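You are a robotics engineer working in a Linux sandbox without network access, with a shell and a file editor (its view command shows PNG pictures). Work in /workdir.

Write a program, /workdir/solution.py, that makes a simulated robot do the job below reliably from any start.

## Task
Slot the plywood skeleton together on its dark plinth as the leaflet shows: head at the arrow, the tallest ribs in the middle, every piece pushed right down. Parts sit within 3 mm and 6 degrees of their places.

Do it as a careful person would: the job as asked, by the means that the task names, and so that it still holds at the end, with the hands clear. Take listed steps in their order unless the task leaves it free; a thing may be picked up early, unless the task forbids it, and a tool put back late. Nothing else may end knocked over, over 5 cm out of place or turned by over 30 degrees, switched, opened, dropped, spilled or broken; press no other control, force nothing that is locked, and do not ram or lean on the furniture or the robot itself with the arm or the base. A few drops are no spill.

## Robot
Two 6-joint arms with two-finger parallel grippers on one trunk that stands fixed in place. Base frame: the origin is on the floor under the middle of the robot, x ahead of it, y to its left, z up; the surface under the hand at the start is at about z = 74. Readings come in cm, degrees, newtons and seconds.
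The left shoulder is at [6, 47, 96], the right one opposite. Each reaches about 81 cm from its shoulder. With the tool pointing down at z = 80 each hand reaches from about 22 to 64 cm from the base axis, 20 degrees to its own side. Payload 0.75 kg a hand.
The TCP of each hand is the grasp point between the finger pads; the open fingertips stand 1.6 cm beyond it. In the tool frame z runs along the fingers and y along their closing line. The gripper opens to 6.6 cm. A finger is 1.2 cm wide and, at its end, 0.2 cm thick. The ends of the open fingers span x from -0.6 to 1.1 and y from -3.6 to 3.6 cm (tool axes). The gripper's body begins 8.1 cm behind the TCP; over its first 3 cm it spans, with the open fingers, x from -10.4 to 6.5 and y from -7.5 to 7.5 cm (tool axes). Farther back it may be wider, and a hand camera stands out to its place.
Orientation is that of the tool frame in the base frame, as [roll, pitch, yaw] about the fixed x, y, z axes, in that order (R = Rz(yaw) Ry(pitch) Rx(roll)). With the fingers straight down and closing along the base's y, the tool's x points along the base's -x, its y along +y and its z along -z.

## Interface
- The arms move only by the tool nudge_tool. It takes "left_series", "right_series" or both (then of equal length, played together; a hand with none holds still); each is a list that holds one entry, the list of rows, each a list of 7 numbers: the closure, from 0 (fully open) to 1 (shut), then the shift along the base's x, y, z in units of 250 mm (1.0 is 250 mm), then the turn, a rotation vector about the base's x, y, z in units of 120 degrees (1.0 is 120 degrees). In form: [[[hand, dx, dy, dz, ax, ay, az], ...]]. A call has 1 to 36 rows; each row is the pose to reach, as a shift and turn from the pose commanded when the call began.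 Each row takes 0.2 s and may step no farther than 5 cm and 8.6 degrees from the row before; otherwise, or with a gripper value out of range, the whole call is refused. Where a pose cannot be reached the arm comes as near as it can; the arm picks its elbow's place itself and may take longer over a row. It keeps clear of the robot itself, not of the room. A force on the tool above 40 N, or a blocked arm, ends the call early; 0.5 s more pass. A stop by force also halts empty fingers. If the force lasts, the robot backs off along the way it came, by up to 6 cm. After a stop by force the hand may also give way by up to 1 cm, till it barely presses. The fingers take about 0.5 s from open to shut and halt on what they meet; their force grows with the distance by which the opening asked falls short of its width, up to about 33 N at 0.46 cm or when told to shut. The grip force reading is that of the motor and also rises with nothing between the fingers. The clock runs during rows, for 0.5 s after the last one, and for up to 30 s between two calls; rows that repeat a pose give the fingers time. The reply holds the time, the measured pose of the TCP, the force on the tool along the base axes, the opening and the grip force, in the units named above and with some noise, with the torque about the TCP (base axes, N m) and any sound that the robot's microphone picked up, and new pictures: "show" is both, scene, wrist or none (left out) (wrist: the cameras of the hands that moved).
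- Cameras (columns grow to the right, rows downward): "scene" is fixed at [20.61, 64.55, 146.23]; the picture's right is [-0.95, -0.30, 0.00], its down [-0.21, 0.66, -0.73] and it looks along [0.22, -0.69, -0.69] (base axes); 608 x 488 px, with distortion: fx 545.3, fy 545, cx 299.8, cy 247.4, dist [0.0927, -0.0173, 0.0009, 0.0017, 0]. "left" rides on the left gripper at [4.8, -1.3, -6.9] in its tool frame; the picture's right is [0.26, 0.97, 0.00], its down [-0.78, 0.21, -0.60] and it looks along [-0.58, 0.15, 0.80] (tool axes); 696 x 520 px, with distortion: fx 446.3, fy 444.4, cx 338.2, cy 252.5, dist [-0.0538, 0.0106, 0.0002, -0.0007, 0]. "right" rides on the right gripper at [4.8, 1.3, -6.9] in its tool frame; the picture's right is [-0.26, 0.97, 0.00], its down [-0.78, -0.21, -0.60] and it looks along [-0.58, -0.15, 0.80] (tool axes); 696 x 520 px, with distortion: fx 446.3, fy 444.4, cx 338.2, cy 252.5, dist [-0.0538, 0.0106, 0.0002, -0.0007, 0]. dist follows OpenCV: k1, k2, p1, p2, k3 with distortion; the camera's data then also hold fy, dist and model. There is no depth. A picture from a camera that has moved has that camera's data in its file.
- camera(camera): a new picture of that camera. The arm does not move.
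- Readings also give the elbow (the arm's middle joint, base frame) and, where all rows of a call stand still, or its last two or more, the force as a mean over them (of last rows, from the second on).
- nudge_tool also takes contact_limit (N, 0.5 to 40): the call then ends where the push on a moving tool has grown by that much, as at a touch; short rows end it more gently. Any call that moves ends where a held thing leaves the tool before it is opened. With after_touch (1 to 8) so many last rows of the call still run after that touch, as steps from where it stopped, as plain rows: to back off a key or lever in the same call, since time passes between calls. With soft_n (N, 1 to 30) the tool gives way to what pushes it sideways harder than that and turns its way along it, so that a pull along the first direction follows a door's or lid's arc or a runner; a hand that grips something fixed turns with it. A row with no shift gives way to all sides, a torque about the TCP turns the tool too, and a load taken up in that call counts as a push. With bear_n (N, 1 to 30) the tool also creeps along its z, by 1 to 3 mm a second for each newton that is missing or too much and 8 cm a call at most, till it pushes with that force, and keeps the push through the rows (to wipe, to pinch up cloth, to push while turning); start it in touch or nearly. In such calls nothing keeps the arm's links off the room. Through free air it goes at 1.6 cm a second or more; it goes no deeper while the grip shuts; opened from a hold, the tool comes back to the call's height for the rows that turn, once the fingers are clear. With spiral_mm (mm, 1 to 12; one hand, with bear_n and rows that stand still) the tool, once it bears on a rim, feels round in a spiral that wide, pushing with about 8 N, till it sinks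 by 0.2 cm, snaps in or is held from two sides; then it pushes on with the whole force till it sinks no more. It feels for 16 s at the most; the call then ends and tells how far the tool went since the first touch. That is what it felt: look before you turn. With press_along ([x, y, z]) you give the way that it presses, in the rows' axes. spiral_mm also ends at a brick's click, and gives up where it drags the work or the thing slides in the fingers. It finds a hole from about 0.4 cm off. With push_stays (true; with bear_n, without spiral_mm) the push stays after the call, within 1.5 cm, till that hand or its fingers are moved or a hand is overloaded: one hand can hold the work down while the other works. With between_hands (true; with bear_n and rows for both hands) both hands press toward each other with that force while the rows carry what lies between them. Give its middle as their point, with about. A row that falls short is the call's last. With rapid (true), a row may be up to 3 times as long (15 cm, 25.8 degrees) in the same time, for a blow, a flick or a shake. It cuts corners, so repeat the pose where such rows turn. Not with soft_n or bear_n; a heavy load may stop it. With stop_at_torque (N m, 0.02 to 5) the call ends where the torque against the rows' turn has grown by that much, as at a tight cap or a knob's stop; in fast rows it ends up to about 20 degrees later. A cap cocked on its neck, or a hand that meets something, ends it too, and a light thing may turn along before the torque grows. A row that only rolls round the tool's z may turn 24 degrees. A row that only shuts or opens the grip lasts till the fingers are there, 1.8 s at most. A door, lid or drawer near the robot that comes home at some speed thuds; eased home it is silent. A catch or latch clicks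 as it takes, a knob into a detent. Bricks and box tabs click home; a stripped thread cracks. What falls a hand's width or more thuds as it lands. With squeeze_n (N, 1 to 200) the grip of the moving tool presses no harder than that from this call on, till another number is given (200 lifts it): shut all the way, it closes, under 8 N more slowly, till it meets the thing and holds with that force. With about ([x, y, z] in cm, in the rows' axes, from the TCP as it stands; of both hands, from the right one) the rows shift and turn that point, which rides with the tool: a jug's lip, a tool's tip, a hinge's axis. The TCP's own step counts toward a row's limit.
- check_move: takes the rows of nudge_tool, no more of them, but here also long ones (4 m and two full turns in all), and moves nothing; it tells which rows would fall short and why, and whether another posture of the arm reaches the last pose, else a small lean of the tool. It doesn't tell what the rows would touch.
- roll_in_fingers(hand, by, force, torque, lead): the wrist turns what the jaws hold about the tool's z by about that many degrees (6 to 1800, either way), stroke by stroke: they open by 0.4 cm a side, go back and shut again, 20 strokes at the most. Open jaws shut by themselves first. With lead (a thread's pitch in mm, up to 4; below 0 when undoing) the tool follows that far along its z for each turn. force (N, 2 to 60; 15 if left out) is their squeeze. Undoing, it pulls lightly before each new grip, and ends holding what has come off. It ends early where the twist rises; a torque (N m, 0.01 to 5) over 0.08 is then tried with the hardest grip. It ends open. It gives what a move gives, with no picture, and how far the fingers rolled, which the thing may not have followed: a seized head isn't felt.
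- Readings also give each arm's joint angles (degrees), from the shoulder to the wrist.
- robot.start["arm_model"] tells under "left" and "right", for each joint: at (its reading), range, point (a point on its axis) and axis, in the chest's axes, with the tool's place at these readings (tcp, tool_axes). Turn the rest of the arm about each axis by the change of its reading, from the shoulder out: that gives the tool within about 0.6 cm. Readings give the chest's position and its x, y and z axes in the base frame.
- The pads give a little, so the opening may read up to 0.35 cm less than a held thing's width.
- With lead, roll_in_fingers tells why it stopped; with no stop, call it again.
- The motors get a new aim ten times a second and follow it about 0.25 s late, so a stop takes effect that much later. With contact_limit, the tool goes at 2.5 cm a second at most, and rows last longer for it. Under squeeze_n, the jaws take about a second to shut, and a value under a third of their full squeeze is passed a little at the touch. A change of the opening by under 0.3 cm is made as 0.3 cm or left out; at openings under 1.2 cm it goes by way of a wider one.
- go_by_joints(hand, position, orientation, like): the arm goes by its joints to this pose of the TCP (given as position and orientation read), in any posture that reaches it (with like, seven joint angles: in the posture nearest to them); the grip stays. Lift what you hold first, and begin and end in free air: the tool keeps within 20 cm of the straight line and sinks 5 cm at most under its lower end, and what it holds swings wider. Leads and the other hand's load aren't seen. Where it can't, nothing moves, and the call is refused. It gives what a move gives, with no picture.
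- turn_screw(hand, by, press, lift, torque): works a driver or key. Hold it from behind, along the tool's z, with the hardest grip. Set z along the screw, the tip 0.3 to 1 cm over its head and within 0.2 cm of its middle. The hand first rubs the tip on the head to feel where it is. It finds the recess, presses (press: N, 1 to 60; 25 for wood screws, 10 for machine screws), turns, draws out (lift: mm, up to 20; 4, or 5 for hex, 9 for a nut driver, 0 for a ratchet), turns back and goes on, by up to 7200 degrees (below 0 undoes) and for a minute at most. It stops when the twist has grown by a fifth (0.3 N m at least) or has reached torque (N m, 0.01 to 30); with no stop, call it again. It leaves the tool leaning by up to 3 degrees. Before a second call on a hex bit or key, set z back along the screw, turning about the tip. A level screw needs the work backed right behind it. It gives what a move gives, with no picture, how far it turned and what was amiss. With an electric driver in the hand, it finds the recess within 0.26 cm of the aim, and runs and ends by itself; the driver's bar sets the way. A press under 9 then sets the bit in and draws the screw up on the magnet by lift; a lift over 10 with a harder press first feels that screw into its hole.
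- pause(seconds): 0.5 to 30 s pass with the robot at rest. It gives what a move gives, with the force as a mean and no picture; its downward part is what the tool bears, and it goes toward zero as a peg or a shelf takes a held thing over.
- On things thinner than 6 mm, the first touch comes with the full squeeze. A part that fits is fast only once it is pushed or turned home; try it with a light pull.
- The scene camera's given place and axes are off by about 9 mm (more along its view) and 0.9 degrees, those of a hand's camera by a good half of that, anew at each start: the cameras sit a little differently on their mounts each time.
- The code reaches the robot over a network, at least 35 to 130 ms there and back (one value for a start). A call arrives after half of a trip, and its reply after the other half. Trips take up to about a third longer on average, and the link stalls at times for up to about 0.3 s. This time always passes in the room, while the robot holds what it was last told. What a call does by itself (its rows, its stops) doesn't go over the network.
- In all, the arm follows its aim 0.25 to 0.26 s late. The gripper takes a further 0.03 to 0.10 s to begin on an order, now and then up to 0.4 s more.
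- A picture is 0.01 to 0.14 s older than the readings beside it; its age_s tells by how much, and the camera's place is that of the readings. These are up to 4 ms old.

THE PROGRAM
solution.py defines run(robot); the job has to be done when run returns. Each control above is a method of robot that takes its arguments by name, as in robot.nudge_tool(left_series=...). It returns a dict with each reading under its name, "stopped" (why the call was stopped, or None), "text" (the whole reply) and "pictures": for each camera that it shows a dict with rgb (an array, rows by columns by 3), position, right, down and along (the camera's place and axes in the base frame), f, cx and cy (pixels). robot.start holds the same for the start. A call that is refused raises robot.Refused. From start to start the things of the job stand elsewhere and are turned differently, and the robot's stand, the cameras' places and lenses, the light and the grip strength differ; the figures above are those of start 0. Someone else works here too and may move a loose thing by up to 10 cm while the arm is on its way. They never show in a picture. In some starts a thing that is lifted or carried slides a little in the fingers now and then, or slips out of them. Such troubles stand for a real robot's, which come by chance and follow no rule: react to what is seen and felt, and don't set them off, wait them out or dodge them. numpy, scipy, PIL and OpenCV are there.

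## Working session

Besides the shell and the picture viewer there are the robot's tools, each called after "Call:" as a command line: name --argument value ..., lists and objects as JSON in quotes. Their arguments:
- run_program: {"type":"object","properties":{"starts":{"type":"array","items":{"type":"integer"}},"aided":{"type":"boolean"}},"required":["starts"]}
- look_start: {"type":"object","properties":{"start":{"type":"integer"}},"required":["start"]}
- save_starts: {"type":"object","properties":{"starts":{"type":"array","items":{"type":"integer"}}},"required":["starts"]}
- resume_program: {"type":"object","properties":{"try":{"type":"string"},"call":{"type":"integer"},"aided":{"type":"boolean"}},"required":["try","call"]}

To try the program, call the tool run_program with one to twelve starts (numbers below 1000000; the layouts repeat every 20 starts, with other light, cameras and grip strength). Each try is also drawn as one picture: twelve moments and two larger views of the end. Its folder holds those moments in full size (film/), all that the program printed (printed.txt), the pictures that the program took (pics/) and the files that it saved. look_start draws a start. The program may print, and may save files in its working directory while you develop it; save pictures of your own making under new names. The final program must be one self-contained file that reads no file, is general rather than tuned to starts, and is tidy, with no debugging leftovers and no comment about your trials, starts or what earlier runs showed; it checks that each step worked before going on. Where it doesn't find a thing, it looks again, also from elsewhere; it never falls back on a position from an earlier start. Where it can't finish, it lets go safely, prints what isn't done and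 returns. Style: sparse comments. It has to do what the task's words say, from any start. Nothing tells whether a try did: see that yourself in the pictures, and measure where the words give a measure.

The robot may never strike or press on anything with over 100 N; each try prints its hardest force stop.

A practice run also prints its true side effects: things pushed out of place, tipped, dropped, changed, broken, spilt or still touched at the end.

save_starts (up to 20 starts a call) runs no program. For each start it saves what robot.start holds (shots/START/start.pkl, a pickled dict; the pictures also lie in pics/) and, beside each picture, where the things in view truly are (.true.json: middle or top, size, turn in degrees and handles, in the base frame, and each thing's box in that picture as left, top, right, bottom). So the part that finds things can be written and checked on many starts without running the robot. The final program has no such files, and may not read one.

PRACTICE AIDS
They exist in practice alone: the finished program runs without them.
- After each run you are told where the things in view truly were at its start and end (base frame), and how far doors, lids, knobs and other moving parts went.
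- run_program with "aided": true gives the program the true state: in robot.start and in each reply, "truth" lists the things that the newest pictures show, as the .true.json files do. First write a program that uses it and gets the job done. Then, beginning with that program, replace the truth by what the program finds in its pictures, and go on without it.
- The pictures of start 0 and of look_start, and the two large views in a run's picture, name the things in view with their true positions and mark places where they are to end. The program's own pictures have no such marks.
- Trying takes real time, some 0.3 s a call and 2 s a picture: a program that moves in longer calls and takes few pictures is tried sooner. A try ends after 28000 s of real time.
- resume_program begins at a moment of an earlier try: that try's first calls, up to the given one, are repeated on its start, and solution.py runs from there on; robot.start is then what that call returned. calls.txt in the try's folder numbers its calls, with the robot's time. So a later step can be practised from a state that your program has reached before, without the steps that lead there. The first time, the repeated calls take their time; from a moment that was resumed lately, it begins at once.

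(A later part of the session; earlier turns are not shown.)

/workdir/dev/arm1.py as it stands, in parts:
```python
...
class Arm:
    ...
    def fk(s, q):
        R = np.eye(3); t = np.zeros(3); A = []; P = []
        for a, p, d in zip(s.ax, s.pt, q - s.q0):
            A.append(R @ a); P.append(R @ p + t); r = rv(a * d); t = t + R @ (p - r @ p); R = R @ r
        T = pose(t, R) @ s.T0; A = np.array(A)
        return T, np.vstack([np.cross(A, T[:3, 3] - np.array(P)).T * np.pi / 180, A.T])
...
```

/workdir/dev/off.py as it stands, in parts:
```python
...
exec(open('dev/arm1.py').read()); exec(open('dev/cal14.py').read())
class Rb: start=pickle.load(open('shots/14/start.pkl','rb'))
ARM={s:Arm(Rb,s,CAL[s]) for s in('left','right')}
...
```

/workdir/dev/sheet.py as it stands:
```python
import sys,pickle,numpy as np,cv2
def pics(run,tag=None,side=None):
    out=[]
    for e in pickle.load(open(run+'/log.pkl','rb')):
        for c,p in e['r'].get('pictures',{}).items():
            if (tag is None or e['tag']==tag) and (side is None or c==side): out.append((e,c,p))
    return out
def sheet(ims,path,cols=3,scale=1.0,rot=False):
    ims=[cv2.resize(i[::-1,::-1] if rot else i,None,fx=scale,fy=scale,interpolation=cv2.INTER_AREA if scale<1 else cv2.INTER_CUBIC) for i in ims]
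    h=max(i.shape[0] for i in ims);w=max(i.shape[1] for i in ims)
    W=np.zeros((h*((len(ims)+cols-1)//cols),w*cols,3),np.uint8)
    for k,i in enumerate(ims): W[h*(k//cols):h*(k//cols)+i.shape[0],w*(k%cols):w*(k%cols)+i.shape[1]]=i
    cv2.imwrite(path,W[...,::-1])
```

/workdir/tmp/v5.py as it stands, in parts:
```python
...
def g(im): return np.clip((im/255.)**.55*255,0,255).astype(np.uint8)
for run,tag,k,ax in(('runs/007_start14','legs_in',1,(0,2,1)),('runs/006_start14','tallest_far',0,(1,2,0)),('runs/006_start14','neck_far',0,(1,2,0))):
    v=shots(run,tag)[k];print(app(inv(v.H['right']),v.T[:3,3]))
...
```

View /workdir/tmp/a.png

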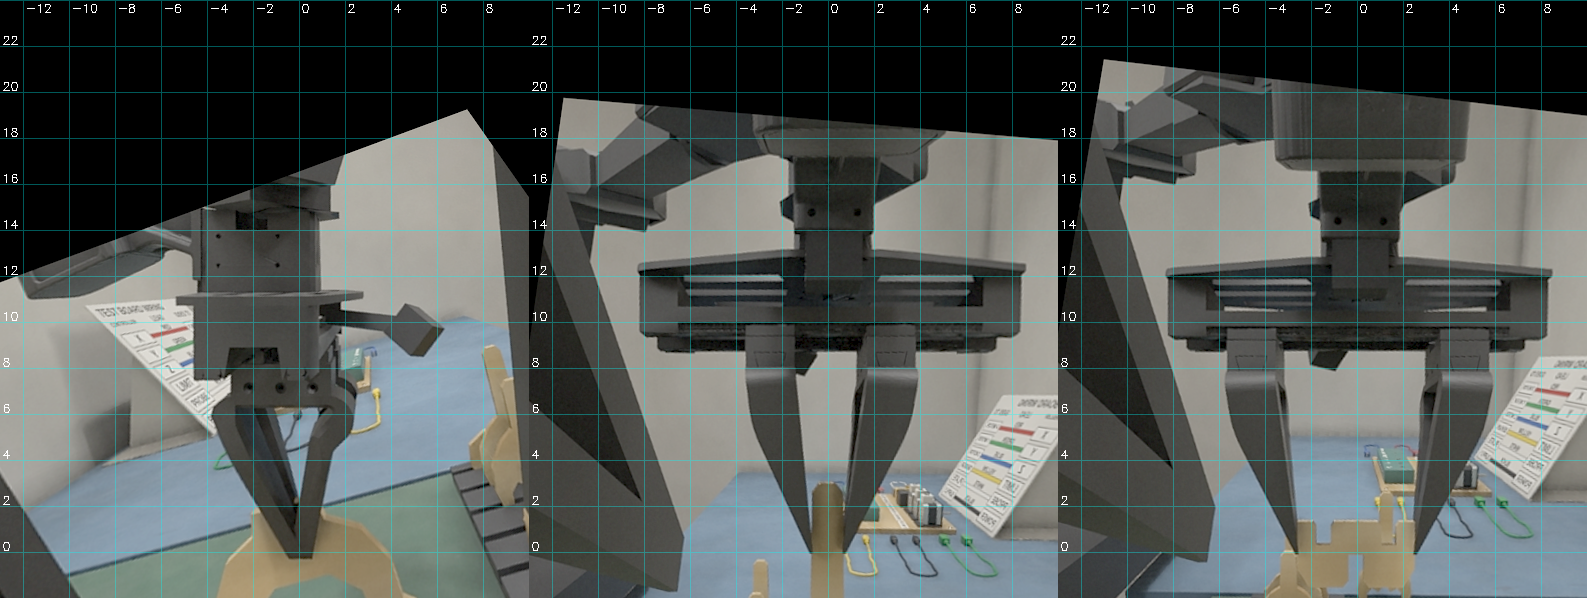

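```bash
mkdir -p /workdir/src; cd /workdir/src; cat > a_geo.py <<'E'
"""Slots the plywood skeleton together on its plinth.

One Kalman filter holds the arms' calibration and the pose of every thing; it is fed by
fitting the things' edges to the hand cameras' pictures. Lengths are in cm, angles in degrees.
"""
import itertools

import cv2
import numpy as np
from scipy.optimize import linear_sum_assignment
from scipy.spatial import ConvexHull
from scipy.spatial.transform import Rotation

RAD = np.pi / 180
norm = np.linalg.norm


class Trouble(Exception):
    """A step did not work."""


# ---------------------------------------------------------------- poses

def rot(v):
    return cv2.Rodrigues(np.array(v, float) * RAD)[0]


def rotvec(R):
    return Rotation.from_matrix(R).as_rotvec() / RAD


def pose(p=(0, 0, 0), R=None):
    T = np.eye(4)
    T[:3, 3] = p
    if R is not None:
        T[:3, :3] = R
    return T


def shift(x=0.0, y=0.0, z=0.0):
    return pose((x, y, z))


def turn(x=0.0, y=0.0, z=0.0):
    return pose(R=rot((x, y, z)))


def inv(T):
    return pose(-T[:3, :3].T @ T[:3, 3], T[:3, :3].T)


def apply(T, points):
    return np.asarray(points) @ T[:3, :3].T + T[:3, 3]


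def twist(d):
    return pose(d[:3], rot(d[3:]))


def untwist(T):
    return np.r_[T[:3, 3], rotvec(T[:3, :3])]


def offset(A, B):
    """Shift and turn from A to B along the base's axes."""
    return np.r_[B[:3, 3] - A[:3, 3], rotvec(B[:3, :3] @ A[:3, :3].T)]


def moved(T, d):
    return pose(T[:3, 3] + d[:3], rot(d[3:]) @ T[:3, :3])


def adjoint(T):
    R, A = T[:3, :3], np.zeros((6, 6))
    A[:3, :3] = A[3:, 3:] = R
    A[:3, 3:] = np.cross(T[:3, 3], R.T).T * RAD
    return A


def heading(T):
    return np.arctan2(T[1, 0], T[0, 0]) / RAD


def ramp(x, zero, one):
    return np.clip((x - zero) / (one - zero), 0, 1)


E
cat > b_shapes.py <<'E'
# ---------------------------------------------------------------- shapes

PLY = 0.6
FLAT, UPRIGHT, ACROSS = (0, 1, 2), (0, 2, 1), (1, 2, 0)


class Shape:
    """Faces to draw, edges to fit, slabs to keep clear of and points to test."""

    def __init__(self, colour):
        self.colour = colour
        self.faces, self.slabs = [], []
        self.edges, self.points = np.zeros((0, 4, 3)), np.zeros((0, 3))

    def edge(self, a, b, n1, n2):
        self.edges = np.r_[self.edges, [[a, b, n1, n2]]]
        return self

    def prism(self, outline, low, high, axes):
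        outline, M = np.array(outline, float), np.eye(3)[list(axes)]
        A, B = (np.c_[outline, np.full(len(outline), h)] @ M for h in (low, high))
        d = np.roll(outline, -1, 0) - outline
        N = np.c_[d[:, 1], -d[:, 0], 0 * d[:, 0]] @ M / norm(d, axis=1)[:, None]
        N *= np.sign(cv2.contourArea(outline.astype(np.float32), True))
        self.faces += [(A, -M[2]), (B, M[2])]
        self.slabs.append((outline, low, high, M))
        for i, j in zip(range(len(A)), np.roll(range(len(A)), -1)):
            self.faces.append((np.array([A[i], A[j], B[j], B[i]]), N[i]))
            self.edge(A[i], A[j], N[i], -M[2]).edge(B[i], B[j], N[i], M[2])
            if N[i] @ N[i - 1] < 0.9:
                self.edge(A[i], B[i], N[i], N[i - 1])
            line = np.linspace(A[i] + B[i], A[j] + B[j], int(norm(d[i]) / 0.9) + 1, endpoint=False)
            self.points = np.r_[self.points, line / 2]
        return self

    def mark(self, outline, height, axes, side=1):
        M = np.eye(3)[list(axes)]
        A = np.c_[np.array(outline, float), np.full(len(outline), height)] @ M
        self.faces.append((A + side * 0.004 * M[2], side * M[2]))
        for a, b in zip(A, np.roll(A, -1, 0)):
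            self.edge(a, b, side * M[2], side * M[2])
        return self

    def hull(self, corners, spacing):
        corners = np.array(corners, float)
        hull = ConvexHull(corners)
        points = [self.points]
        for simplex, plane in zip(hull.simplices, hull.equations):
            face = corners[simplex]
            self.faces.append((face, plane[:3]))
            for a, b in zip(face, np.roll(face, 1, 0)):
                points.append(np.linspace(a, b, int(norm(a - b) / spacing) + 2))
        self.points = np.unique(np.vstack(points).round(3), axis=0)
        return self

    def distance(self, points, within):
        """Least signed distance of the points, counted up to `within`."""
        least = within
        for outline, low, high, M in self.slabs:
            P = points @ M.T
            P = P[((P > np.r_[outline.min(0), low] - within) & (P < np.r_[outline.max(0), high] + within)).all(1)]
            if len(P):
                d, r = np.roll(outline, -1, 0) - outline, P[:, None, :2] - outline
                t = np.clip((r * d).sum(2) / (d * d).sum(1), 0, 1)
                flat = norm(r - t[..., None] * d, axis=2).min(1)
                left = (d[:, 0] * r[..., 1] - d[:, 1] * r[..., 0]) * d[:, 1] > 0
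                crossed = ((r[..., 1] >= 0) != (r[..., 1] >= d[:, 1])) & left
                flat[crossed.sum(1) % 2 == 1] *= -1
                deep = np.maximum(low - P[:, 2], P[:, 2] - high)
                least = min(least, np.where((flat > 0) & (deep > 0), np.hypot(flat, deep), np.maximum(flat, deep)).min())
        return least


def rectangle(x, y, width, depth):
    return [(x + a * width / 2, y + b * depth / 2) for a, b in ((-1, -1), (1, -1), (1, 1), (-1, 1))]


def box(x, y, z):
    return list(itertools.product(x, y, z))


def plate(outline):
    shape = Shape('wood').prism(outline, -PLY / 2, PLY / 2, UPRIGHT)
    shape.outline = np.array(outline, float)
    shape.height = shape.outline[:, 1].max()
    return shape


def mirrored(half):
    return plate(half + [(-x, z) for x, z in reversed(half)])


def notch(x, floor, first, second, way):
    rise = 0.22 * np.sign(first - floor)
    return [(x - way * 0.49, first), (x - way * 0.315, first - rise), (x - way * 0.315, floor),
            (x + way * 0.315, floor), (x + way * 0.315, second - rise), (x + way * 0.49, second)]


def rib(height):
    return mirrored([(0.315, 3.6), (0.315, 2.2), (0.6, 1.8), (1.3, 2.2), (1.8, 1.6), (1.9, 0), (2.4, 0), (2.8, 1.8),
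                     (2.6, 3.6), (1.6, 5), (0.75, 5.6), (0.65, height - 0.4), (0.35, height)])


def backbone():
    outline = [(-15.2, 4.6), (-15.4, 3.2), (-12.6, 2.2), (-10.6, 0)] + notch(-9, 1, 0, 0, 1) + notch(9, 1, 0, 0, 1)
    outline += [(10.4, 0), (17.6, -0.9), (17.8, -0.3)]
    outline += notch(14, 0.7, 1.55, 1.97, -1) + notch(11.6, 1.7, 2.52, 3.02, -1) + [(9.8, 3.6)]
    for x in range(7, -8, -2):
        outline += notch(x, 2.6, 3.6, 3.6, -1)
    return plate(outline + [(-10.4, 3.6), (-12, 4.6)] + notch(-13.4, 3.6, 4.6, 4.6, -1))


def skull():
    shape = plate([(-3.7, 0), (-0.55, 0), (-0.315, 0.3), (-0.315, 1.4), (0.315, 1.4), (0.315, 0.3), (0.55, 0), (1.4, 0),
                   (2.1, 1.2), (1.8, 2.8), (0.4, 3.6), (-1.5, 3.5), (-3.4, 2.8), (-4.4, 2.1), (-4.4, 1.4), (-3.8, 1),
                   (-3.5, 1.5), (-3.1, 1.1), (-2.8, 1.5), (-1.8, 1.1), (-3.8, 0.5)])
    eye = [(-0.8 + 0.4 * np.cos(a), 2.5 + 0.4 * np.sin(a)) for a in np.arange(10) * np.pi / 5]
    return shape.mark(eye, PLY / 2, UPRIGHT).mark(eye, -PLY / 2, UPRIGHT, -1)


def plinth():
    shape = Shape('brown').prism(rectangle(0, 0, 22.4, 10.8), 0, 1.4, FLAT)
    for x, y in itertools.product((-9, 9), (-3.4, 3.4)):
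        shape.mark(rectangle(x, y, 0.64, 1.42), 1.4, FLAT)
    return shape.mark(ARROW, 1.4, FLAT)


def rack(count):
    shape = Shape('grey').prism(rectangle(0, 0, 9.4, count * PITCH), 0, RACK_TOP, FLAT)
    shape.grooves = (np.arange(count) - (count - 1) / 2) * PITCH
    for y in shape.grooves:
        shape.mark(rectangle(0, y, 9.4, GROOVE), RACK_TOP, FLAT)
    return shape


def finger(side):
    """In the hand's frame: its origin lies between the fingertips and its z runs along the fingers."""
    def section(back, x0, x1, y0, y1):
        return box((x0, x1), (side * y0, side * y1), [-back])

    middle = section(5, -2.4, 1.55, 0.5, 2.35)
    shape = Shape('black').hull(section(0, -0.47, 0.5, 0, 0.2) + middle, 0.6)
    shape.hull(middle + section(6.5, -3.3, 2.3, 0.6, 2.9) + section(9.6, -3.4, 2, 0.7, 2.9), 1.2)
    shape.rim = np.array([[(0.512, 0.203, -0.02), (1.113, 1.487, -3.02)], [(0.462, 0, 0.005), (-0.469, -0.013, -0.015)],
                          [(-0.469, -0.013, -0.015), (-1.922, 0.387, -4.02)]]) * (1, side, 1)
    return shape


def palm(side):
    shape = Shape('black').hull(box((-3.9, 2.1), (-7.5, 7.5), (-13, -9.4)), 1.5)
    shape.hull(box((-3.2, 2), (-2.2, 2.2), (-23, -13)), 2).hull(box((-10.8, -3), (-2.6, 2.6), (-16, -11)), 2)
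    shape.lens = np.array(box((4, 6.2), (-side * 0.2, -side * 2.5), (-10.4, -8)))
    return shape


ARROW = [(-7.4, -4), (-5.15, -4.92), (-5.15, -3.08)]
PITCH, GROOVE, RACK_TOP, RACK_FLOOR = 3.6, 0.72, 1.5, 0.5
RIBS = {'tallest rib': 12.4, 'tall rib': 10.6, 'short rib': 8.8, 'shortest rib': 7.0}
SHAPES = {name: rib(height) for name, height in RIBS.items()}
SHAPES.update({
    'pair of legs': mirrored([(1.2, 3.8), (2.4, 2.8), (2.7, 0.9), (2.7, 0.2), (2.85, 0), (3.95, 0), (4.1, 0.2),
                              (4.1, 0.9), (4.7, 0.9), (4.5, 1.5), (4, 1.9), (3.9, 3.7), (3, 5.3), (1.6, 6.1),
                              (1.4, 7.1), (0.5, 7.1), (0.315, 6.8), (0.315, 5.5)]),
    'tail bone': mirrored([(0.315, 1.5), (0.315, 0.4), (0.6, 0), (1.3, 0), (2.1, 1.3), (0.65, 2.9), (0.4, 4.1)]),
    'neck crosspiece': mirrored([(0.315, 1.4), (0.315, 0.3), (0.55, 0), (2, 0), (2.5, 0.8), (2.5, 2.8), (1.87, 2.8),
                                 (1.715, 2.6), (1.715, 1.8), (1.085, 1.8), (1.085, 2.6), (0.93, 2.8)]),
    'skull half': skull(),
    'backbone': backbone()})


E
cat > c_view.py <<'E'
# ---------------------------------------------------------------- pictures

class View:
    """A picture without distortion, with its colour classes and edges."""

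    def __init__(self, picture):
        self.focal, self.centre = np.array([picture['f'], picture['fy']]), np.array([picture['cx'], picture['cy']])
        self.size = np.array(picture['rgb'].shape[1::-1])
        K = np.r_[np.c_[np.diag(self.focal), self.centre], [[0, 0, 1]]]
        self.rays = np.linalg.inv(K)
        maps = cv2.initUndistortRectifyMap(K, np.array(picture['dist'], float), None, K, tuple(self.size), cv2.CV_32FC1)
        self.rgb = cv2.remap(picture['rgb'], *maps, cv2.INTER_CUBIC, borderMode=cv2.BORDER_REPLICATE)
        self.image = cv2.GaussianBlur(self.rgb.astype(np.float32), (0, 0), 0.7)
        soft = cv2.GaussianBlur(self.image, (0, 0), 0.8)
        r, g, b = cv2.split(np.log(soft + 2))
        red, yellow, value = r - g, g - b, soft.max(2)
        self.colours = {
            'wood': ramp(yellow, 0.26, 0.36) * ramp(red, -0.04, 0.06) * ramp(red, 0.48, 0.38) * ramp(value, 14, 26),
            'brown': ramp(red, 0.1, 0.17) * ramp(yellow - red, 0.18, 0.08) * ramp(value, 14, 26),
            'grey': ramp(abs(red), 0.17, 0.1) * ramp(abs(yellow), 0.24, 0.16) * ramp(value, 140, 110),
            'black': ramp(value, 60, 40),
            'white': ramp(abs(red), 0.2, 0.14) * ramp(value, 120, 150)}
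        self.soft, self.levels = soft, {}

    def pixels(self, C):
        return C[..., :2] / np.maximum(C[..., 2:], 0.3) * self.focal + self.centre

    def at(self, array, u):
        x, y = np.moveaxis(np.clip(np.round(u), 0, self.size - 1).astype(int), -1, 0)
        return array[y, x]

    def inside(self, u, margin=5):
        return ((u > margin) & (u < self.size - 1 - margin)).all(-1)

    def render(self, items):
        """Draws (shape, pose in the camera) pairs into maps of nearness, face and item."""
        self.near = np.zeros(self.size[::-1], np.float32)
        self.face = np.zeros(self.size[::-1], np.int32)
        owners = [-1]
        for item, (shape, M) in enumerate(items):
            eye = inv(M)[:3, 3]
            for corners, normal in shape.faces:
                distance = normal @ (corners[0] - eye)
                if distance < -1e-3 and self.fill(apply(M, corners), M[:3, :3] @ normal / distance, len(owners)):
                    owners.append(item)
        self.item = np.array(owners)[self.face]

    def fill(self, C, plane, number):
        if C[:, 2].min() < 1:
            kept = []
            for a, b in zip(C, np.roll(C, -1, 0)):
                kept += [a] if a[2] >= 1 else []
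                kept += [a + (b - a) * (1 - a[2]) / (b[2] - a[2])] if (a[2] >= 1) != (b[2] >= 1) else []
            if not kept:
                return False
            C = np.array(kept)
        u = self.pixels(C)
        (x0, y0), (x1, y1) = np.maximum(u.min(0), 0).astype(int), np.minimum(u.max(0) + 2, self.size).astype(int)
        if x1 <= x0 or y1 <= y0:
            return False
        mask = np.zeros((y1 - y0, x1 - x0), np.uint8)
        cv2.fillPoly(mask, [np.round((u - (x0, y0)) * 16).astype(np.int32)], 1, shift=4)
        a = (plane @ self.rays).astype(np.float32)
        near = a[0] * np.arange(x0, x1, dtype=np.float32) + (a[1] * np.arange(y0, y1, dtype=np.float32)[:, None] + a[2])
        near = np.minimum(near, np.float32(1 / C[:, 2].min()))
        mask = (mask > 0) & (near > self.near[y0:y1, x0:x1])
        np.copyto(self.near[y0:y1, x0:x1], near, where=mask)
        np.copyto(self.face[y0:y1, x0:x1], number, where=mask)
        return True

    def samples(self, shape, M, item, step=4):
        """Points on the drawn item's visible edges, with the edges' normals in the picture, pointing off it."""
        E, eye = shape.edges, inv(M)[:3, 3]
        facing = (((eye - E[:, 0])[:, None] * E[:, 2:]).sum(2) > 0).any(1)
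        ends = apply(M, E[:, :2])
        length = norm(np.diff(self.pixels(ends), axis=1)[:, 0], axis=1)
        count = np.where(facing, np.clip(length / step, 1, 90), 0).astype(int)
        e = np.repeat(np.arange(len(E)), count)
        t = (np.arange(count.sum()) - np.repeat(np.cumsum(count) - count, count) + 0.5) / count[e]
        along = E[e, 1] - E[e, 0]
        P = E[e, 0] + t[:, None] * along
        C = apply(M, P)
        u = self.pixels(C)
        tangent = self.pixels(C + 1e-3 * along @ M[:3, :3].T) - u
        N = tangent[:, ::-1] * (-1, 1) / (norm(tangent, axis=1)[:, None] + 1e-12)
        N[self.at(self.item, u - 2 * N) != item] *= -1
        far, inner, outer, beyond = (self.at(self.face, u + k * N) for k in (-3.2, -1.6, 1.6, 3.2))
        seen = np.min([self.at(self.near, u + k * N) for k in (-1, 0, 1)], 0) * (C[:, 2] - 0.25) < 1
        seen &= self.at(self.near, u + 3.2 * N) * (C[:, 2] - 1.5) < 1
        seen &= (C[:, 2] > 2) & self.inside(u) & (length[e] * np.minimum(t, 1 - t) > 1.8)
        seen &= (inner != outer) & (far == inner) & (outer == beyond) & (self.at(self.item, u - 2 * N) == item)
        bare = self.at(self.item, u + 2 * N) != item
        return P[seen], N[seen], bare[seen]

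    def motion(self, P, M):
        """Pixels of the points, and how they move with a twist of the thing."""
        C = apply(M, P)
        G = np.zeros((len(P), 2, 3))
        G[:, 0, 0], G[:, 1, 1], G[:, :, 2] = 1, 1, -C[:, :2] / C[:, 2:]
        G = G * self.focal[:, None] / C[:, 2, None, None] @ M[:3, :3]
        return self.pixels(C), np.concatenate([G, np.cross(P[:, None], G) * RAD], 2)

    def edges(self, u, N, reach):
        """Offset along N of the nearest clear edge, and its weight."""
        k = np.arange(-reach - 2, reach + 3)
        profile = 0
        for aside in (-1, 0, 1):
            X = ((u + aside * N[:, ::-1] * (1, -1))[:, None] + k[:, None] * N[:, None]).astype(np.float32)
            profile = profile + cv2.remap(self.image, X[..., 0], X[..., 1], cv2.INTER_LINEAR,
                                          borderMode=cv2.BORDER_REPLICATE) / 3
        slope = norm(profile[:, 2:] - profile[:, :-2], axis=2) / 2
        middle, k = slope[:, 1:-1], k[2:-2]
        peaks = np.where((middle >= slope[:, :-2]) & (middle >= slope[:, 2:]), np.minimum(middle, 8), 0)
        best = (peaks * np.exp(-(k / reach) ** 2)).argmax(1)
        a, b, c = (slope[np.arange(len(u)), best + i] for i in range(3))
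        found = k[best] + np.clip(0.5 * (a - c) / np.minimum(a - 2 * b + c, -1e-6), -0.6, 0.6)
        return found, ramp(b, 1.5, 5) * (peaks.max(1) > 0)

    def level(self, scale):
        """Edge strength in eight directions, in cells of `scale` pixels."""
        if scale not in self.levels:
            if scale == 1:
                root = 8 * np.sqrt(self.soft + 8)
                gx, gy = cv2.Sobel(root, -1, 1, 0) / 8, cv2.Sobel(root, -1, 0, 1) / 8
                xx, xy, yy = ((a * b).sum(2) for a, b in ((gx, gx), (gx, gy), (gy, gy)))
                maps = []
                for a in np.arange(8) * np.pi / 8:
                    c, s = np.float32(np.cos(a)), np.float32(np.sin(a))
                    across = np.maximum(c * c * xx + 2 * c * s * xy + s * s * yy, 0)
                    strength = np.maximum(np.sqrt(across) - 1.5 * np.sqrt(np.maximum(xx + yy - across, 0)) - 0.3, 0)
                    maps.append(strength / (strength + 1.5))
            else:
                maps = [cv2.dilate(m, np.ones((3, 3)))[::2, ::2] for m in self.level(scale // 2)]
                maps = [cv2.blur(m, (3, 3)) for m in maps]
            self.levels[scale] = np.array(maps)
        return self.levels[scale]

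    def search(self, colour, P, N, bare, M, spread):
        """The twist within the spread (a covariance) that lays the edge points best on edges of that colour."""
        random = np.random.default_rng(0)
        pick = random.permutation(len(P))[:220]
        N, bare = N[pick], bare[pick]
        u, G = self.motion(P[pick], M)
        root = np.linalg.cholesky(spread)
        G = (G @ root).astype(np.float32)
        way = np.round(np.arctan2(N[:, 1], N[:, 0]) / np.pi * 8).astype(int) % 8
        elite, width = np.zeros((1, 6)), 1.3
        blur = np.sqrt((G ** 2).sum((1, 2)).mean())
        while blur * width > 0.7:
            scale = int(2 ** np.clip(np.round(np.log2(blur * width / 5)), 0, 3))
            z = np.r_[elite, elite[np.arange(700) % len(elite)] + width * random.standard_normal((700, 6))]
            v = u + (z @ G.reshape(-1, 6).T).reshape(len(z), -1, 2)
            x, y = np.moveaxis(np.clip(np.round(v), 0, self.size - 1).astype(int) // scale, -1, 0)
            within, without = (self.at(self.colours[colour], v + k * N) for k in (-1.5 - scale, 1.5 + scale))
            score = self.level(scale)[way, y, x] * (0.25 + 0.75 * within) + 0.3 * bare * (within - without)
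            score = (score * self.inside(v, 0)).mean(1) - 0.003 * (z ** 2).sum(1)
            elite, width = z[np.argsort(-score)[:14]], width * 0.55
        return root @ elite[0]

    def plan(self, array, camera, x, y, z):
        """The array's values at the base frame's points, and where they show past the robot."""
        C = apply(inv(camera), np.stack(np.broadcast_arrays(x, y, z), -1))
        u = self.pixels(C)
        return self.at(array, u), self.inside(u) & (C[..., 2] > 3) & self.at(self.free, u)


E
```

```text
(no output)
```

```bash
cd /workdir; cat > tmp/lagfit.py <<'E'
import sys; sys.path.insert(0,'dev')
from sheet import *; from kin import *
from scipy.optimize import least_squares
np.set_printoptions(precision=3,suppress=True,linewidth=170)
st=pickle.load(open('shots/14/start.pkl','rb'));D=[];seg=0
for run in('006_start14','007_start14'):
  for s in('left','right'):
    K=Kin(st,s);seg+=1;q0=K.q0
    for e in pickle.load(open(f'runs/{run}/log.pkl','rb')):
        if 'qc' not in e or e['side']!=s:continue
        if e['r']['stopped'] or 'bear_n' in e['kw']: seg+=1;q0=e['q'];continue
        p,R,Jm,P=K.fk(e['q']);A=Jm[3:].T
        lev=lambda X,n:np.r_[np.cross(A,X-P)[:n,2],np.zeros(6-n)]/40
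        if e['tag'] not in('back',): D.append((seg,e['qc']-e['q'],e['q']-q0,lev(P[2],2),lev(P[4],3),lev(p,5),np.linalg.inv(Jm*np.r_[[np.pi/180]*3,1,1,1][:,None]),R))
        q0=e['q']
print(P)
segs=sorted({d[0] for d in D})
def model(x,d):
    tau=x[0]*d[3]+x[1]*d[4]+d[5];o=x[20:].reshape(-1,6)[segs.index(d[0])]
    return x[2:8]*tau+(x[8:14]+x[14:20]*abs(tau))*np.sign(d[2])/2+d[6]@np.r_[o[:3],d[7]@o[3:]]
def f(x):return np.r_[np.concatenate([(d[1]-model(x,d))*(abs(d[2])>.8) for d in D]),x*.02]
r=least_squares(f,np.r_[1,1,np.zeros(18+6*len(segs))],loss='soft_l1',f_scale=.3);x=r.x
print(x[:2],'\nsag',x[2:8],'\nb0',x[8:14],'\nb1',x[14:20]);print(x[20:].reshape(-1,6))
E=np.array([np.where(abs(d[2])>.8,d[1]-model(x,d),np.nan) for d in D]);print(np.nanstd(E,0),np.nanmedian(abs(E),0)*1.48)
print(np.array([abs(x[0]*d[3]+x[1]*d[4]+d[5]) for d in D]).mean(0))
E
python tmp/lagfit.py; python -c "
import pickle;st=pickle.load(open('/workdir/shots/14/start.pkl','rb'));print(st['arm_model']['right']);print(st.keys());print({k:v for k,v in st['pictures']['right'].items() if k!='rgb'})"
```

```text
[[  6.011 -47.001  91.18 ]
 [  6.011 -47.001  95.99 ]
 [ 15.656 -30.837 120.103]
 [ 24.809 -15.478 111.148]
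 [ 29.398  -7.8   106.667]
 [ 35.361  -2.693  99.739]]
[2.375 6.045] 
sag [ 0.     0.146  0.058 -0.489 -0.231 -0.   ] 
b0 [0.331 1.102 1.18  0.305 0.51  0.456] 
b1 [-0.     0.126 -0.033  0.68  -0.448  0.   ]
[[ 0.422 -0.093 -0.584 -1.321  0.374 -0.181]
 [ 0.175  0.063 -1.054  1.136  0.881 -0.079]
 [-0.134 -0.114 -1.749  0.135  1.587 -0.019]
 [-0.543 -0.376 -2.588 -1.02   2.671 -0.001]
 [ 0.     0.    -0.     0.     0.    -0.   ]
 [-2.735 -1.338 -5.926  2.138  7.47   0.377]
 [ 0.072 -0.176 -0.531 -0.94   0.448  0.037]
 [ 0.122  0.08  -0.987  1.105  0.695  0.228]
 [ 0.369  0.563  0.931 -1.038 -1.159  0.932]]
[0.198 0.924 1.25  0.506 0.352 0.53 ] [0.209 0.251 0.441 0.189 0.308 0.327]
[0.    8.458 4.594 0.088 0.042 0.   ]
{'at': [52.68, 20.88, 0.0, 64.67, 0.04, 95.27, 52.6], 'range': [[-175.0, 175.0], [-104.0, 70.0], [0.0, 0.0], [2.0, 178.0], [-175.0, 175.0], [-105.0, 126.0], [-175.0, 175.0]], 'point': [[6.0, -47.0, -4.81], [6.0, -47.0, 0.0], [6.0, -47.0, 0.0], [15.86, -34.07, 25.91], [27.94, -18.21, 27.46], [33.99, -10.28, 28.23], [33.89, -10.4, 17.76]], 'axis': [[0.0, 0.0, 1.0], [-0.7953, 0.6062, 0.0], [0.0, 0.0, 0.0], [-0.7953, 0.6062, 0.0], [0.6044, 0.7929, 0.0776], [-0.7953, 0.6062, 0.0008], [-0.0093, -0.0109, -0.9999]], 'slides': [False, False, False, False, False, False, False], 'tcp': [33.81, -10.5, 8.26], 'tool_axes': [[-1.0, -0.0006, 0.0085], [-0.0007, 0.9999, -0.0109], [-0.0085, -0.0109, -0.9999]]}
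dict_keys(['stopped', 'text', 'time_s', 'left_position', 'left_orientation', 'left_contact_force', 'left_moment', 'left_finger_gap', 'left_grasp_force', 'left_joint angles', 'left_elbow', 'right_position', 'right_orientation', 'right_contact_force', 'right_moment', 'right_finger_gap', 'right_grasp_force', 'right_joint angles', 'right_elbow', 'chest position', 'chest axes', 'pictures', 'arm_model'])
{'position': array([ 29.07,  -9.16, 111.21]), 'right': array([ 0.2543,  0.967 , -0.0133]), 'down': array([ 0.781 , -0.1973,  0.5926]), 'along': array([ 0.5705, -0.1611, -0.8054]), 'f': 446.3, 'cx': 338.2, 'cy': 252.5, 'fy': 444.4, 'dist': array([-0.0538,  0.0106,  0.0002, -0.0007,  0.    ]), 'model': 'radial', 'age_s': 0.039}
```

```bash
cd /workdir/src; cat > d_world.py <<'E'
# ---------------------------------------------------------------- what is known

class Body:
    """A thing whose pose is known, relative to its parent, up to a twist in the filter's state."""

    def __init__(self, world, name, shape=None):
        self.world, self.name, self.shape = world, name, shape
        self.slot = world.allot(np.zeros(6))
        self.parent, self.base = None, np.eye(4)

    def local(self):
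        return self.base @ twist(self.world.x[self.slot])

    def pose(self):
        return self.parent.pose() @ self.local() if self.parent else self.local()

    def jacobian(self):
        J = self.parent.jacobian() if self.parent else np.zeros((6, len(self.world.x)))
        J[:, self.slot] += adjoint(self.pose())
        return J

    def attach(self, parent, local, sigma, about=(0, 0, 0)):
        world = self.world
        self.parent, self.base = parent, local
        world.x[self.slot] = world.P[self.slot] = world.P[:, self.slot] = 0
        self.loosen(sigma, about)
        return self

    def loosen(self, sigma, about=(0, 0, 0)):
        A = adjoint(pose(about)) * sigma
        self.world.P[self.slot, self.slot] += A @ A.T

    def root(self):
        return self.parent.root() if isinstance(self.parent, Body) and self.parent.shape else self


class World:
    def __init__(self, robot):
        self.robot, self.reply = robot, robot.start
        self.x, self.P = np.zeros(0), np.zeros((0, 0))
        self.table = Body(self, 'table').attach(None, shift(z=74), (0, 0, 0.5, 0.05, 0.05, 0))
        self.arms = [Arm(self, 'left'), Arm(self, 'right')]
        self.bodies = []

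    def allot(self, sigma):
        n = len(self.x)
        self.x, self.P = np.r_[self.x, 0 * sigma], np.pad(self.P, (0, len(sigma)))
        self.P[n:, n:] = np.diag(np.square(sigma))
        return slice(n, len(self.x))

    def add(self, name, shape):
        self.bodies.append(Body(self, name, shape))
        return self.bodies[-1]

    def known(self):
        return [body for body in self.bodies if body.parent]

    def other(self, arm):
        return self.arms[arm is self.arms[0]]

    def read(self, reply):
        self.reply = reply
        for arm in self.arms:
            arm.read(reply)

    def look(self, arm, picture=None):
        view = View(picture or self.robot.camera(camera=arm.side)['pictures'][arm.side])
        view.arm, view.reply = arm, self.reply
        self.draw(view, [])
        view.free = cv2.erode(np.uint8(view.item < 0), np.ones((13, 13))) > 0
        return view

    def draw(self, view, bodies):
        to_camera = inv(view.arm.camera.pose())
        items = [(body.shape, body.pose()) for body in bodies]
        items += view.arm.pieces() + self.other(view.arm).pieces()
        view.render([(shape, to_camera @ T) for shape, T in items])

    def relative(self, body, other):
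        """How the state moves the body against the other one, along the body's axes."""
        return adjoint(inv(body.pose())) @ (body.jacobian() - other.jacobian())

    def doubt(self, body, other, point):
        H = (adjoint(pose(-np.array(point))) @ self.relative(body, other))
        return np.sqrt(np.diag(H @ self.P @ H.T))

    def observe(self, view, bodies, scene=None):
        """Fits the bodies one after another; gives for each the share of its edges that were found."""
        scene = scene or self.known()
        drawn, shares = None, {}

        def samples(body):
            nonlocal drawn
            to_camera = inv(view.arm.camera.pose())
            marks = np.array([apply(to_camera @ b.pose(), b.shape.points[::9]).mean(0) for b in scene])
            marks = np.r_[view.pixels(marks) * (marks[:, 2:] > 3), view.pixels(apply(to_camera @ body.pose(), body.shape.points))]
            if drawn is None or abs(marks[:len(scene)] - drawn[0]).max() > 1.2 or \
                    (drawn[2] is body and abs(marks[len(scene):] - drawn[1])[view.inside(drawn[1])].max(initial=0) > 1.2):
                self.draw(view, scene)
                drawn = marks[:len(scene)], marks[len(scene):], body
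            elif drawn[2] is not body:
                drawn = drawn[0], marks[len(scene):], body
            return view.samples(body.shape, to_camera @ body.pose(), scene.index(body))

        for body in bodies:
            shares[body] = self.track(view, body, body.shape.colour, samples)
        return shares

    def track(self, view, body, colour, samples):
        """One update of the filter. Gives None if too little shows, and 0 if it does not fit."""
        camera, start = view.arm.camera, self.x.copy()
        P, N, bare = samples(body)
        if len(P) < 14:
            return None
        H = self.relative(body, camera)
        spread = H @ self.P @ H.T + 1e-8 * np.eye(6)
        guess = view.search(colour, P, N, bare, inv(camera.pose()) @ body.pose(), spread)
        self.x = start + self.P @ H.T @ np.linalg.solve(spread, guess)
        wide = norm(view.motion(P, inv(camera.pose()) @ body.pose())[1] @ guess, axis=1).max() > 8
        for reach in (8, 5, 3, 2) if wide else (4, 2):
            P, N, bare = samples(body)
            if len(P) < 14:
                self.x = start
                return None
            u, G = view.motion(P, inv(camera.pose()) @ body.pose())
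            G = (G * N[..., None]).sum(1)
            found, weight = view.edges(u, N, reach)
            if colour in ('wood', 'black'):
                weight = weight * view.at(view.colours[colour], u + (found[:, None] - 2.5) * N)
            H = self.relative(body, camera)
            spread, done, step = H @ self.P @ H.T, H @ (self.x - start), np.zeros(6)
            for width in np.geomspace(reach * 0.7, max(0.6, reach / 5), 5):
                w = weight / (1 + ((found - G @ step) / width) ** 2) ** 2 / 0.3 ** 2 / max(1, len(P) / 40)
                information = G.T @ (G * w[:, None])
                gain = np.linalg.inv(np.eye(6) + information @ spread)
                pull = gain @ (G.T @ (w * found) + information @ done)
                step = spread @ pull - done
            self.x = start + self.P @ H.T @ pull
        share = np.mean((abs(found - G @ step) < 0.9) & (weight > 0.3))
        surprise = pull @ spread @ pull
        self.last = len(P), share, surprise
        if share < 0.45 or surprise > 40:
            self.x = start
            return 0.0
        self.P -= self.P @ H.T @ gain @ information @ H @ self.P
        self.P = (self.P + self.P.T) / 2
        return share

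    def find_mount(self, view):
        """Finds the camera's place on its hand from the outline of the fingers."""
        arm = view.arm

        def samples(_):
            M, P, N = inv(arm.camera.local()), [], []
            for side, shape in zip((1, -1), arm.fingers):
                apart = np.array([0, side * arm.gap / 2, 0])
                middle = view.pixels(apply(M, apart + (-0.1, 0.3 * side, -1.2)))
                for (a, b), count in zip(shape.rim + apart, (30, 8, 30)):
                    ua, ub = view.pixels(apply(M, [a, b]))
                    normal = (ub - ua)[::-1] * (1, -1) / norm(ub - ua)
                    P += list(np.linspace(a, b, count + 4)[2:-2])
                    N += [normal * np.sign(normal @ (ua - middle))] * count
            P, N = np.array(P), np.array(N)
            shown = view.inside(view.pixels(apply(M, P)), 8)
            return P[shown], N[shown], np.ones(shown.sum(), bool)

        return self.track(view, arm, 'black', samples)


E
cat > e_arm.py <<'E'
# ---------------------------------------------------------------- arms

JOINTS = [0, 1, 3, 4, 5, 6]
TIPS = shift(0.39, 0, 1.52)
DOWN = turn(y=180)
OPEN = 6.6
WANDER = np.array([0.07, 0.07, 0.07, 0.17, 0.17, 0.17])


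class Arm:
    """Poses are those of the hand's frame (between the fingertips), as the filter believes them."""

    def __init__(self, world, side):
        self.world, self.side, self.sign = world, side, 1 if side == 'left' else -1
        start = world.robot.start
        model, chest = start['arm_model'][side], np.array(start['chest position'])
        self.zero, self.range = np.array(model['at'])[JOINTS], np.array(model['range'])[JOINTS]
        self.pivots, axes = np.array(model['point'])[JOINTS] + chest, np.array(model['axis'])[JOINTS]
        self.axes = axes / norm(axes, axis=1)[:, None]
        self.tool = pose(model['tcp'] + chest, Rotation.from_matrix(np.transpose(model['tool_axes'])).as_matrix())
        self.errors = world.allot(np.array([2, 2, 2, 2, 2, 2, 0, 1, 1.5, 1.5, 1.5, 0.0]))
        self.wander = world.allot(WANDER)
        self.q, self.opening = self.zero, OPEN
        self.read(start)
        self.aim = self.q + self.friction(self.q)[0]
        self.forget_lag()
        picture = start['pictures'][side]
        given = pose(picture['position'], np.c_[picture['right'], picture['down'], picture['along']])
        mount = inv(self.reading @ TIPS) @ given
        mount = pose((4.4, -1.26 * self.sign, -8.435), Rotation.from_matrix(mount[:3, :3]).as_matrix())
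        self.camera = Body(world, 'camera').attach(self, mount, (0.4, 0.4, 0.65, 0.4, 0.4, 0.4))
        self.fingers, self.palm = [finger(1), finger(-1)], palm(self.sign)

    def chain(self, q):
        """The tool's pose, and each joint's axis and a point on it."""
        R, t, axes, pivots = np.eye(3), np.zeros(3), [], []
        for axis, pivot, angle in zip(self.axes, self.pivots, q - self.zero):
            axes.append(R @ axis)
            pivots.append(R @ pivot + t)
            step = rot(axis * angle)
            t, R = t + R @ (pivot - step @ pivot), R @ step
        return pose(t, R) @ self.tool, np.array(axes), np.array(pivots)

    @staticmethod
    def levers(axes, pivots, point):
        return (axes[:, 0] * (point[1] - pivots[:, 1]) - axes[:, 1] * (point[0] - pivots[:, 0])) / 40

    def hand(self, q):
        T, axes, pivots = self.chain(q)
        errors, levers = self.world.x[self.errors], self.levers(axes, pivots, T[:3, 3])
        T, axes, pivots = self.chain(q + errors[:6] - errors[6:] * levers)
        return T @ TIPS @ twist(self.world.x[self.wander]), axes, pivots, levers

    def pose(self):
        key = self.q.tobytes() + self.world.x[self.errors.start:self.wander.stop].tobytes()
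        if key != getattr(self, 'key', None):
            self.key, self.posed = key, self.hand(self.q)
        return self.posed[0].copy()

    def jacobian(self):
        J = np.zeros((6, len(self.world.x)))
        J[:, self.wander] = adjoint(self.pose())
        _, axes, pivots, levers = self.posed
        screws = np.c_[np.cross(pivots, axes) * RAD, axes].T
        J[:, self.errors] = np.c_[screws, -screws * levers]
        return J

    def pieces(self):
        T = self.pose()
        return [(self.palm, T)] + [(shape, T @ shift(y=side * self.gap / 2)) for side, shape in zip((1, -1), self.fingers)]

    def solve(self, goal, q, model=None):
        """Joint angles for the pose, starting from q, and by how much they miss it."""
        weights = np.array([1, 1, 1, 0.35, 0.35, 0.35])
        for _ in range(40):
            T, axes, pivots = (model or self.hand)(q)[:3]
            miss = offset(T, goal) * weights
            J = np.c_[np.cross(axes, T[:3, 3] - pivots) * RAD, axes].T * weights[:, None]
            step = np.linalg.solve(J.T @ J + 2e-4 * np.eye(6), J.T @ miss)
            q, before = np.clip(q + step / max(1, abs(step).max() / 20), *self.range.T), q
            if abs(q - before).max() < 0.01:
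                break
        return q, norm(miss)

    def read(self, reply):
        turned = Rotation.from_euler('xyz', reply[self.side + '_orientation'], degrees=True)
        self.reading = pose(reply[self.side + '_position'], turned.as_matrix())
        self.gap = reply[self.side + '_finger_gap']
        self.force = np.array(reply[self.side + '_contact_force'])
        q = self.solve(self.reading, np.array(reply[self.side + '_joint angles'])[JOINTS], self.chain)[0]
        world, kept = self.world, np.exp(-(norm(q - self.q) + 0.2) / 40)
        world.x[self.wander] *= kept
        world.P[self.wander] *= kept
        world.P[:, self.wander] *= kept
        world.P[self.wander, self.wander] += np.diag((1 - kept ** 2) * WANDER ** 2)
        self.q = q

    def friction(self, q):
        """The aim that holds each joint against its weight, and the further aim that sets it moving."""
        _, axes, pivots = self.chain(q)
        lever = self.levers(axes, pivots, pivots[4])
        return lever * (0, 1.2, 0.4, 0, 0, 0), np.array([0.14, 0.55 + 0.52 * abs(lever[1]), 0.5, 0.18, 0.22, 0.18])

    def forget_lag(self):
        self.lag, self.lag_doubt = np.zeros((6, 2)), np.tile(np.diag([0.4, 0.12]) ** 2, (6, 1, 1))

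    def aim_for(self, q, ways):
        weight, slack = self.friction(q)
        return q + weight + self.lag[:, 0] + ways * np.maximum(slack + self.lag[:, 1], 0)

    def learn_lag(self, ways, travel):
        for j, error in enumerate(self.aim - self.aim_for(self.q, ways)):
            h, C = np.array([1, ways[j]]), self.lag_doubt[j]
            C += np.diag([(0.04 + 0.008 * travel) ** 2, (0.002 * travel) ** 2])
            if ways[j] and abs(error) < 3:
                gain = C @ h / (h @ C @ h + 0.16 ** 2)
                self.lag[j] += gain * error
                C -= np.outer(gain, h @ C)

    def play(self, aims, **options):
        """Sends joint aims as rows. Gives the reason if the call was stopped."""
        poses, before = [], self.chain(self.aim)[0]
        for aim in aims:
            T = self.chain(aim)[0]
            d = offset(before, T)
            count = int(max(norm(d[:3]) / 4.8, norm(d[3:]) / 8.3)) + 1
            poses += [moved(before, d * (i + 1) / count) for i in range(count)]
            before = T
        before = self.chain(self.aim)[0]
        for part in np.array_split(poses, (len(poses) + 35) // 36):
            rows = [[1 - self.opening / OPEN, *(offset(before, T) / np.repeat((25, 120), 3)).tolist()] for T in part]
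            reply = self.world.robot.nudge_tool(**{self.side + '_series': [rows]}, **options)
            self.world.read(reply)
            before = part[-1]
            if reply['stopped']:
                self.aim = self.q.copy()
                self.forget_lag()
                return reply['stopped']
        self.aim = aims[-1]

    def follow(self, poses, free=True, **options):
        """Moves through close poses, taking up each joint's slack where it turns round."""
        start, ways, aims = self.q, np.zeros(6), []
        q = mark = start
        for T in poses:
            before, q = q, self.solve(T, q)[0]
            going = abs(q - mark) > 0.045
            turned = going & (np.sign(q - mark) != ways)
            ways, mark = np.where(going, np.sign(q - mark), ways), np.where(going, q, mark)
            if not aims and len(poses) > 1 and turned[1:3].any():
                aims.append(self.aim_for(before, 0.8 * ways))
            aims.append(self.aim_for(q, ways))
        stopped = self.play(aims + aims[-1:] * int(norm(q - start) > 4), **options)
        if free and not stopped:
            self.learn_lag(ways, norm(q - start))
        return stopped

    def move(self, goal, step=2.6, free=True, **options):
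        here = self.pose()
        d = offset(here, goal)
        count = int(max(norm(d[:3]), norm(d[3:]) / 2.2) / step + 0.99)
        t = np.arange(1, count + 2) / (count + 1) if count > 2 else np.arange(1, max(count, 1) + 1) / max(count, 1)
        t = t - 0.1 * np.sin(2 * np.pi * t) * (count > 2)
        return self.follow([moved(here, d * k) for k in t], free, **options)

    def settle(self, goal, within, tries=5):
        """Moves until the hand is within the distance of the goal."""
        for _ in range(tries):
            miss = offset(self.pose(), goal)
            if norm(miss * (1, 1, 0.5, 0.08, 0.08, 0.08)) < within:
                return None
            stopped = self.move(goal)
            if stopped:
                return stopped

    def jaws(self, opening):
        self.opening = float(np.clip(opening, 0, OPEN))
        return self.play([self.aim_for(self.q, np.zeros(6))] * 2)


def hand_at(p, yaw, tilt):
    """Fingers down, then tilted to point toward the heading `yaw`; the camera trails on the near side."""
    return pose(p) @ turn(z=yaw) @ turn(y=-tilt) @ DOWN


E
cd ..; cat > dev/lib.py <<'E'
import glob,pickle,sys,time
exec(''.join(open(f).read() for f in sorted(glob.glob('/workdir/src/[a-y]_*.py'))),globals())
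sys.path.insert(0,'/workdir/dev')
from sheet import sheet
np.set_printoptions(precision=2,suppress=True,linewidth=170)
def overlay(world,view,scale=1.0,crop=None,bodies=None,gamma=.75):
    scene=world.known();world.draw(view,scene);C=inv(view.arm.camera.pose())
    im=cv2.resize((255*(view.rgb/255.)**gamma).astype(np.uint8),None,fx=scale,fy=scale,interpolation=cv2.INTER_CUBIC if scale>1 else cv2.INTER_AREA);U=[]
    for i,b in enumerate(scene):
        M=C@b.pose();P=view.samples(b.shape,M,i,3/min(scale,1))[0];u=view.pixels(apply(M,P))
        for x,y in np.round((u+.5)*scale-.5).astype(int): im[y,x]=(0,255,255) if b.shape.colour=='wood' else (255,0,255)
        if crop is not None and b in crop:U.append(u*scale)
    if U and len(np.vstack(U)):
        U=np.vstack(U);a=np.maximum(U.min(0)-30,0).astype(int);b=(U.max(0)+30).astype(int);im=im[a[1]:b[1],a[0]:b[0]]
    return np.ascontiguousarray(im[::-1,::-1])
E
cat > tmp/t1.py <<'E'
exec(open('/workdir/dev/lib.py').read())
out=[];ims=[]
for n in range(20):
    class Rb: start=pickle.load(open(f'shots/{n}/start.pkl','rb'))
    w=World(Rb)
    for a in w.arms:
        t=time.time();v=w.look(a,Rb.start['pictures'][a.side]);s=w.find_mount(v)
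        print(n,a.side,'%.2f'%s,np.array(w.last),w.x[a.camera.slot],np.sqrt(np.diag(w.P)[a.camera.slot]),'%.2fs'%(time.time()-t)) if n in(0,14) or s<.8 else 0
        out.append(w.x[a.camera.slot].copy())
        if n==14:
            w.draw(v,[]);im=(255*(v.rgb/255.)**.5).astype(np.uint8);e=cv2.Canny(np.uint8(v.item>=0)*255,50,100)>0;im[e]=(255,0,0);ims.append(im)
print(np.mean(out,0),np.std(out,0));sheet(ims,'tmp/a.png',2,.7)
E
python tmp/t1.py
```

```text
0 left 0.98 [133.     0.98   2.78] [ 0.07  0.52  0.38  0.    0.33 -0.06] [0.01 0.01 0.   0.07 0.08 0.02] 0.20s
0 right 0.99 [136.     0.99   1.3 ] [ 0.25 -0.25 -0.38  0.07 -0.06 -0.13] [0.02 0.01 0.01 0.08 0.1  0.02] 0.14s
14 left 0.96 [133.     0.96   1.87] [-0.08  0.2   0.68 -0.12 -0.24 -0.09] [0.01 0.01 0.   0.07 0.08 0.02] 0.12s
14 right 0.98 [136.     0.98   2.16] [ 0.08  0.08 -0.22 -0.44 -0.29  0.18] [0.02 0.01 0.01 0.08 0.09 0.02] 0.12s
[-0.04 -0.01  0.03 -0.01 -0.01 -0.05] [0.35 0.32 0.54 0.37 0.34 0.27]
```

```bash
cd /workdir; df -h . | tail -1; cat > dev/rec.py <<'E'


# ---- dev only
import pickle, time, os, traceback
np.set_printoptions(precision=2, suppress=True, linewidth=170)
def _pack(r):
    r = dict(r)
    r['pictures'] = {k: dict(p, rgb=cv2.imencode('.png', p['rgb'], [cv2.IMWRITE_PNG_COMPRESSION, 1])[1]) for k, p in r.get('pictures', {}).items()}
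    return r
def _unpack(r):
    r = dict(r)
    r['pictures'] = {k: dict(p, rgb=cv2.imdecode(p['rgb'], 1)) for k, p in r.get('pictures', {}).items()}
    return r
class Recorder:
    def __init__(s, robot, replay=None, upto=None):
        s.robot, s.log, s.old = robot, [], []
        s.Refused = getattr(robot, 'Refused', KeyError)
        if replay:
            s.old = pickle.load(open(replay, 'rb'))[:None if upto is None else upto + 1]
        s.start = _unpack(s.old[0][2]) if s.old else robot.start
        s.log.append(('start', {}, _pack(s.start)))
    def __getattr__(s, name):
        def call(**kw):
            n = len(s.log)
            if n < len(s.old):
                if s.old[n][0] != name or set(s.old[n][1]) != set(kw): raise SystemExit('replay differs at %d: %s %s' % (n, name, list(kw)))
                s.log.append(s.old[n]); return _unpack(s.old[n][2])
            if s.robot is None: raise SystemExit('replay ended')
            r = getattr(s.robot, name)(**kw); s.log.append((name, kw, _pack(r))); return r
        return call
    def save(s): pickle.dump(s.log, open('log.pkl', 'wb'))
E
cat > dev/e6.py <<'E'
SURVEY = [((36, 12, 101), -30, -5), ((19, 12, 102), -15, 8), ((19, 32, 102), -15, 8), ((33, 44, 102), -100, 10), ((50, 26, 98), -100, 5)]
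def run(robot):
    t = time.time(); print(os.getcwd(), os.path.exists('/workdir/src/a_geo.py'), time.strftime('%X'))
    robot = Recorder(robot)
    try:
        w = World(robot)
        for a in w.arms:
            w.find_mount(w.look(a, robot.start['pictures'][a.side]))
        w.arms[1].move(hand_at((30, -36, 103), 20, 0))
        for a in w.arms:
            for (x, y, z), yaw, tilt in SURVEY:
                T = hand_at((x, y * a.sign, z), yaw * a.sign, tilt); s = a.move(T); print(s, offset(a.pose(), T)); w.look(a)
            a.move(hand_at((30, 36 * a.sign, 103), -20 * a.sign, 0))
    finally:
        robot.save(); print(time.time() - t, time.process_time())
E
cat src/[a-y]_*.py dev/rec.py dev/e6.py > solution.py
```

```text
/dev/vda        252G  1.7G   80G   3% /
```

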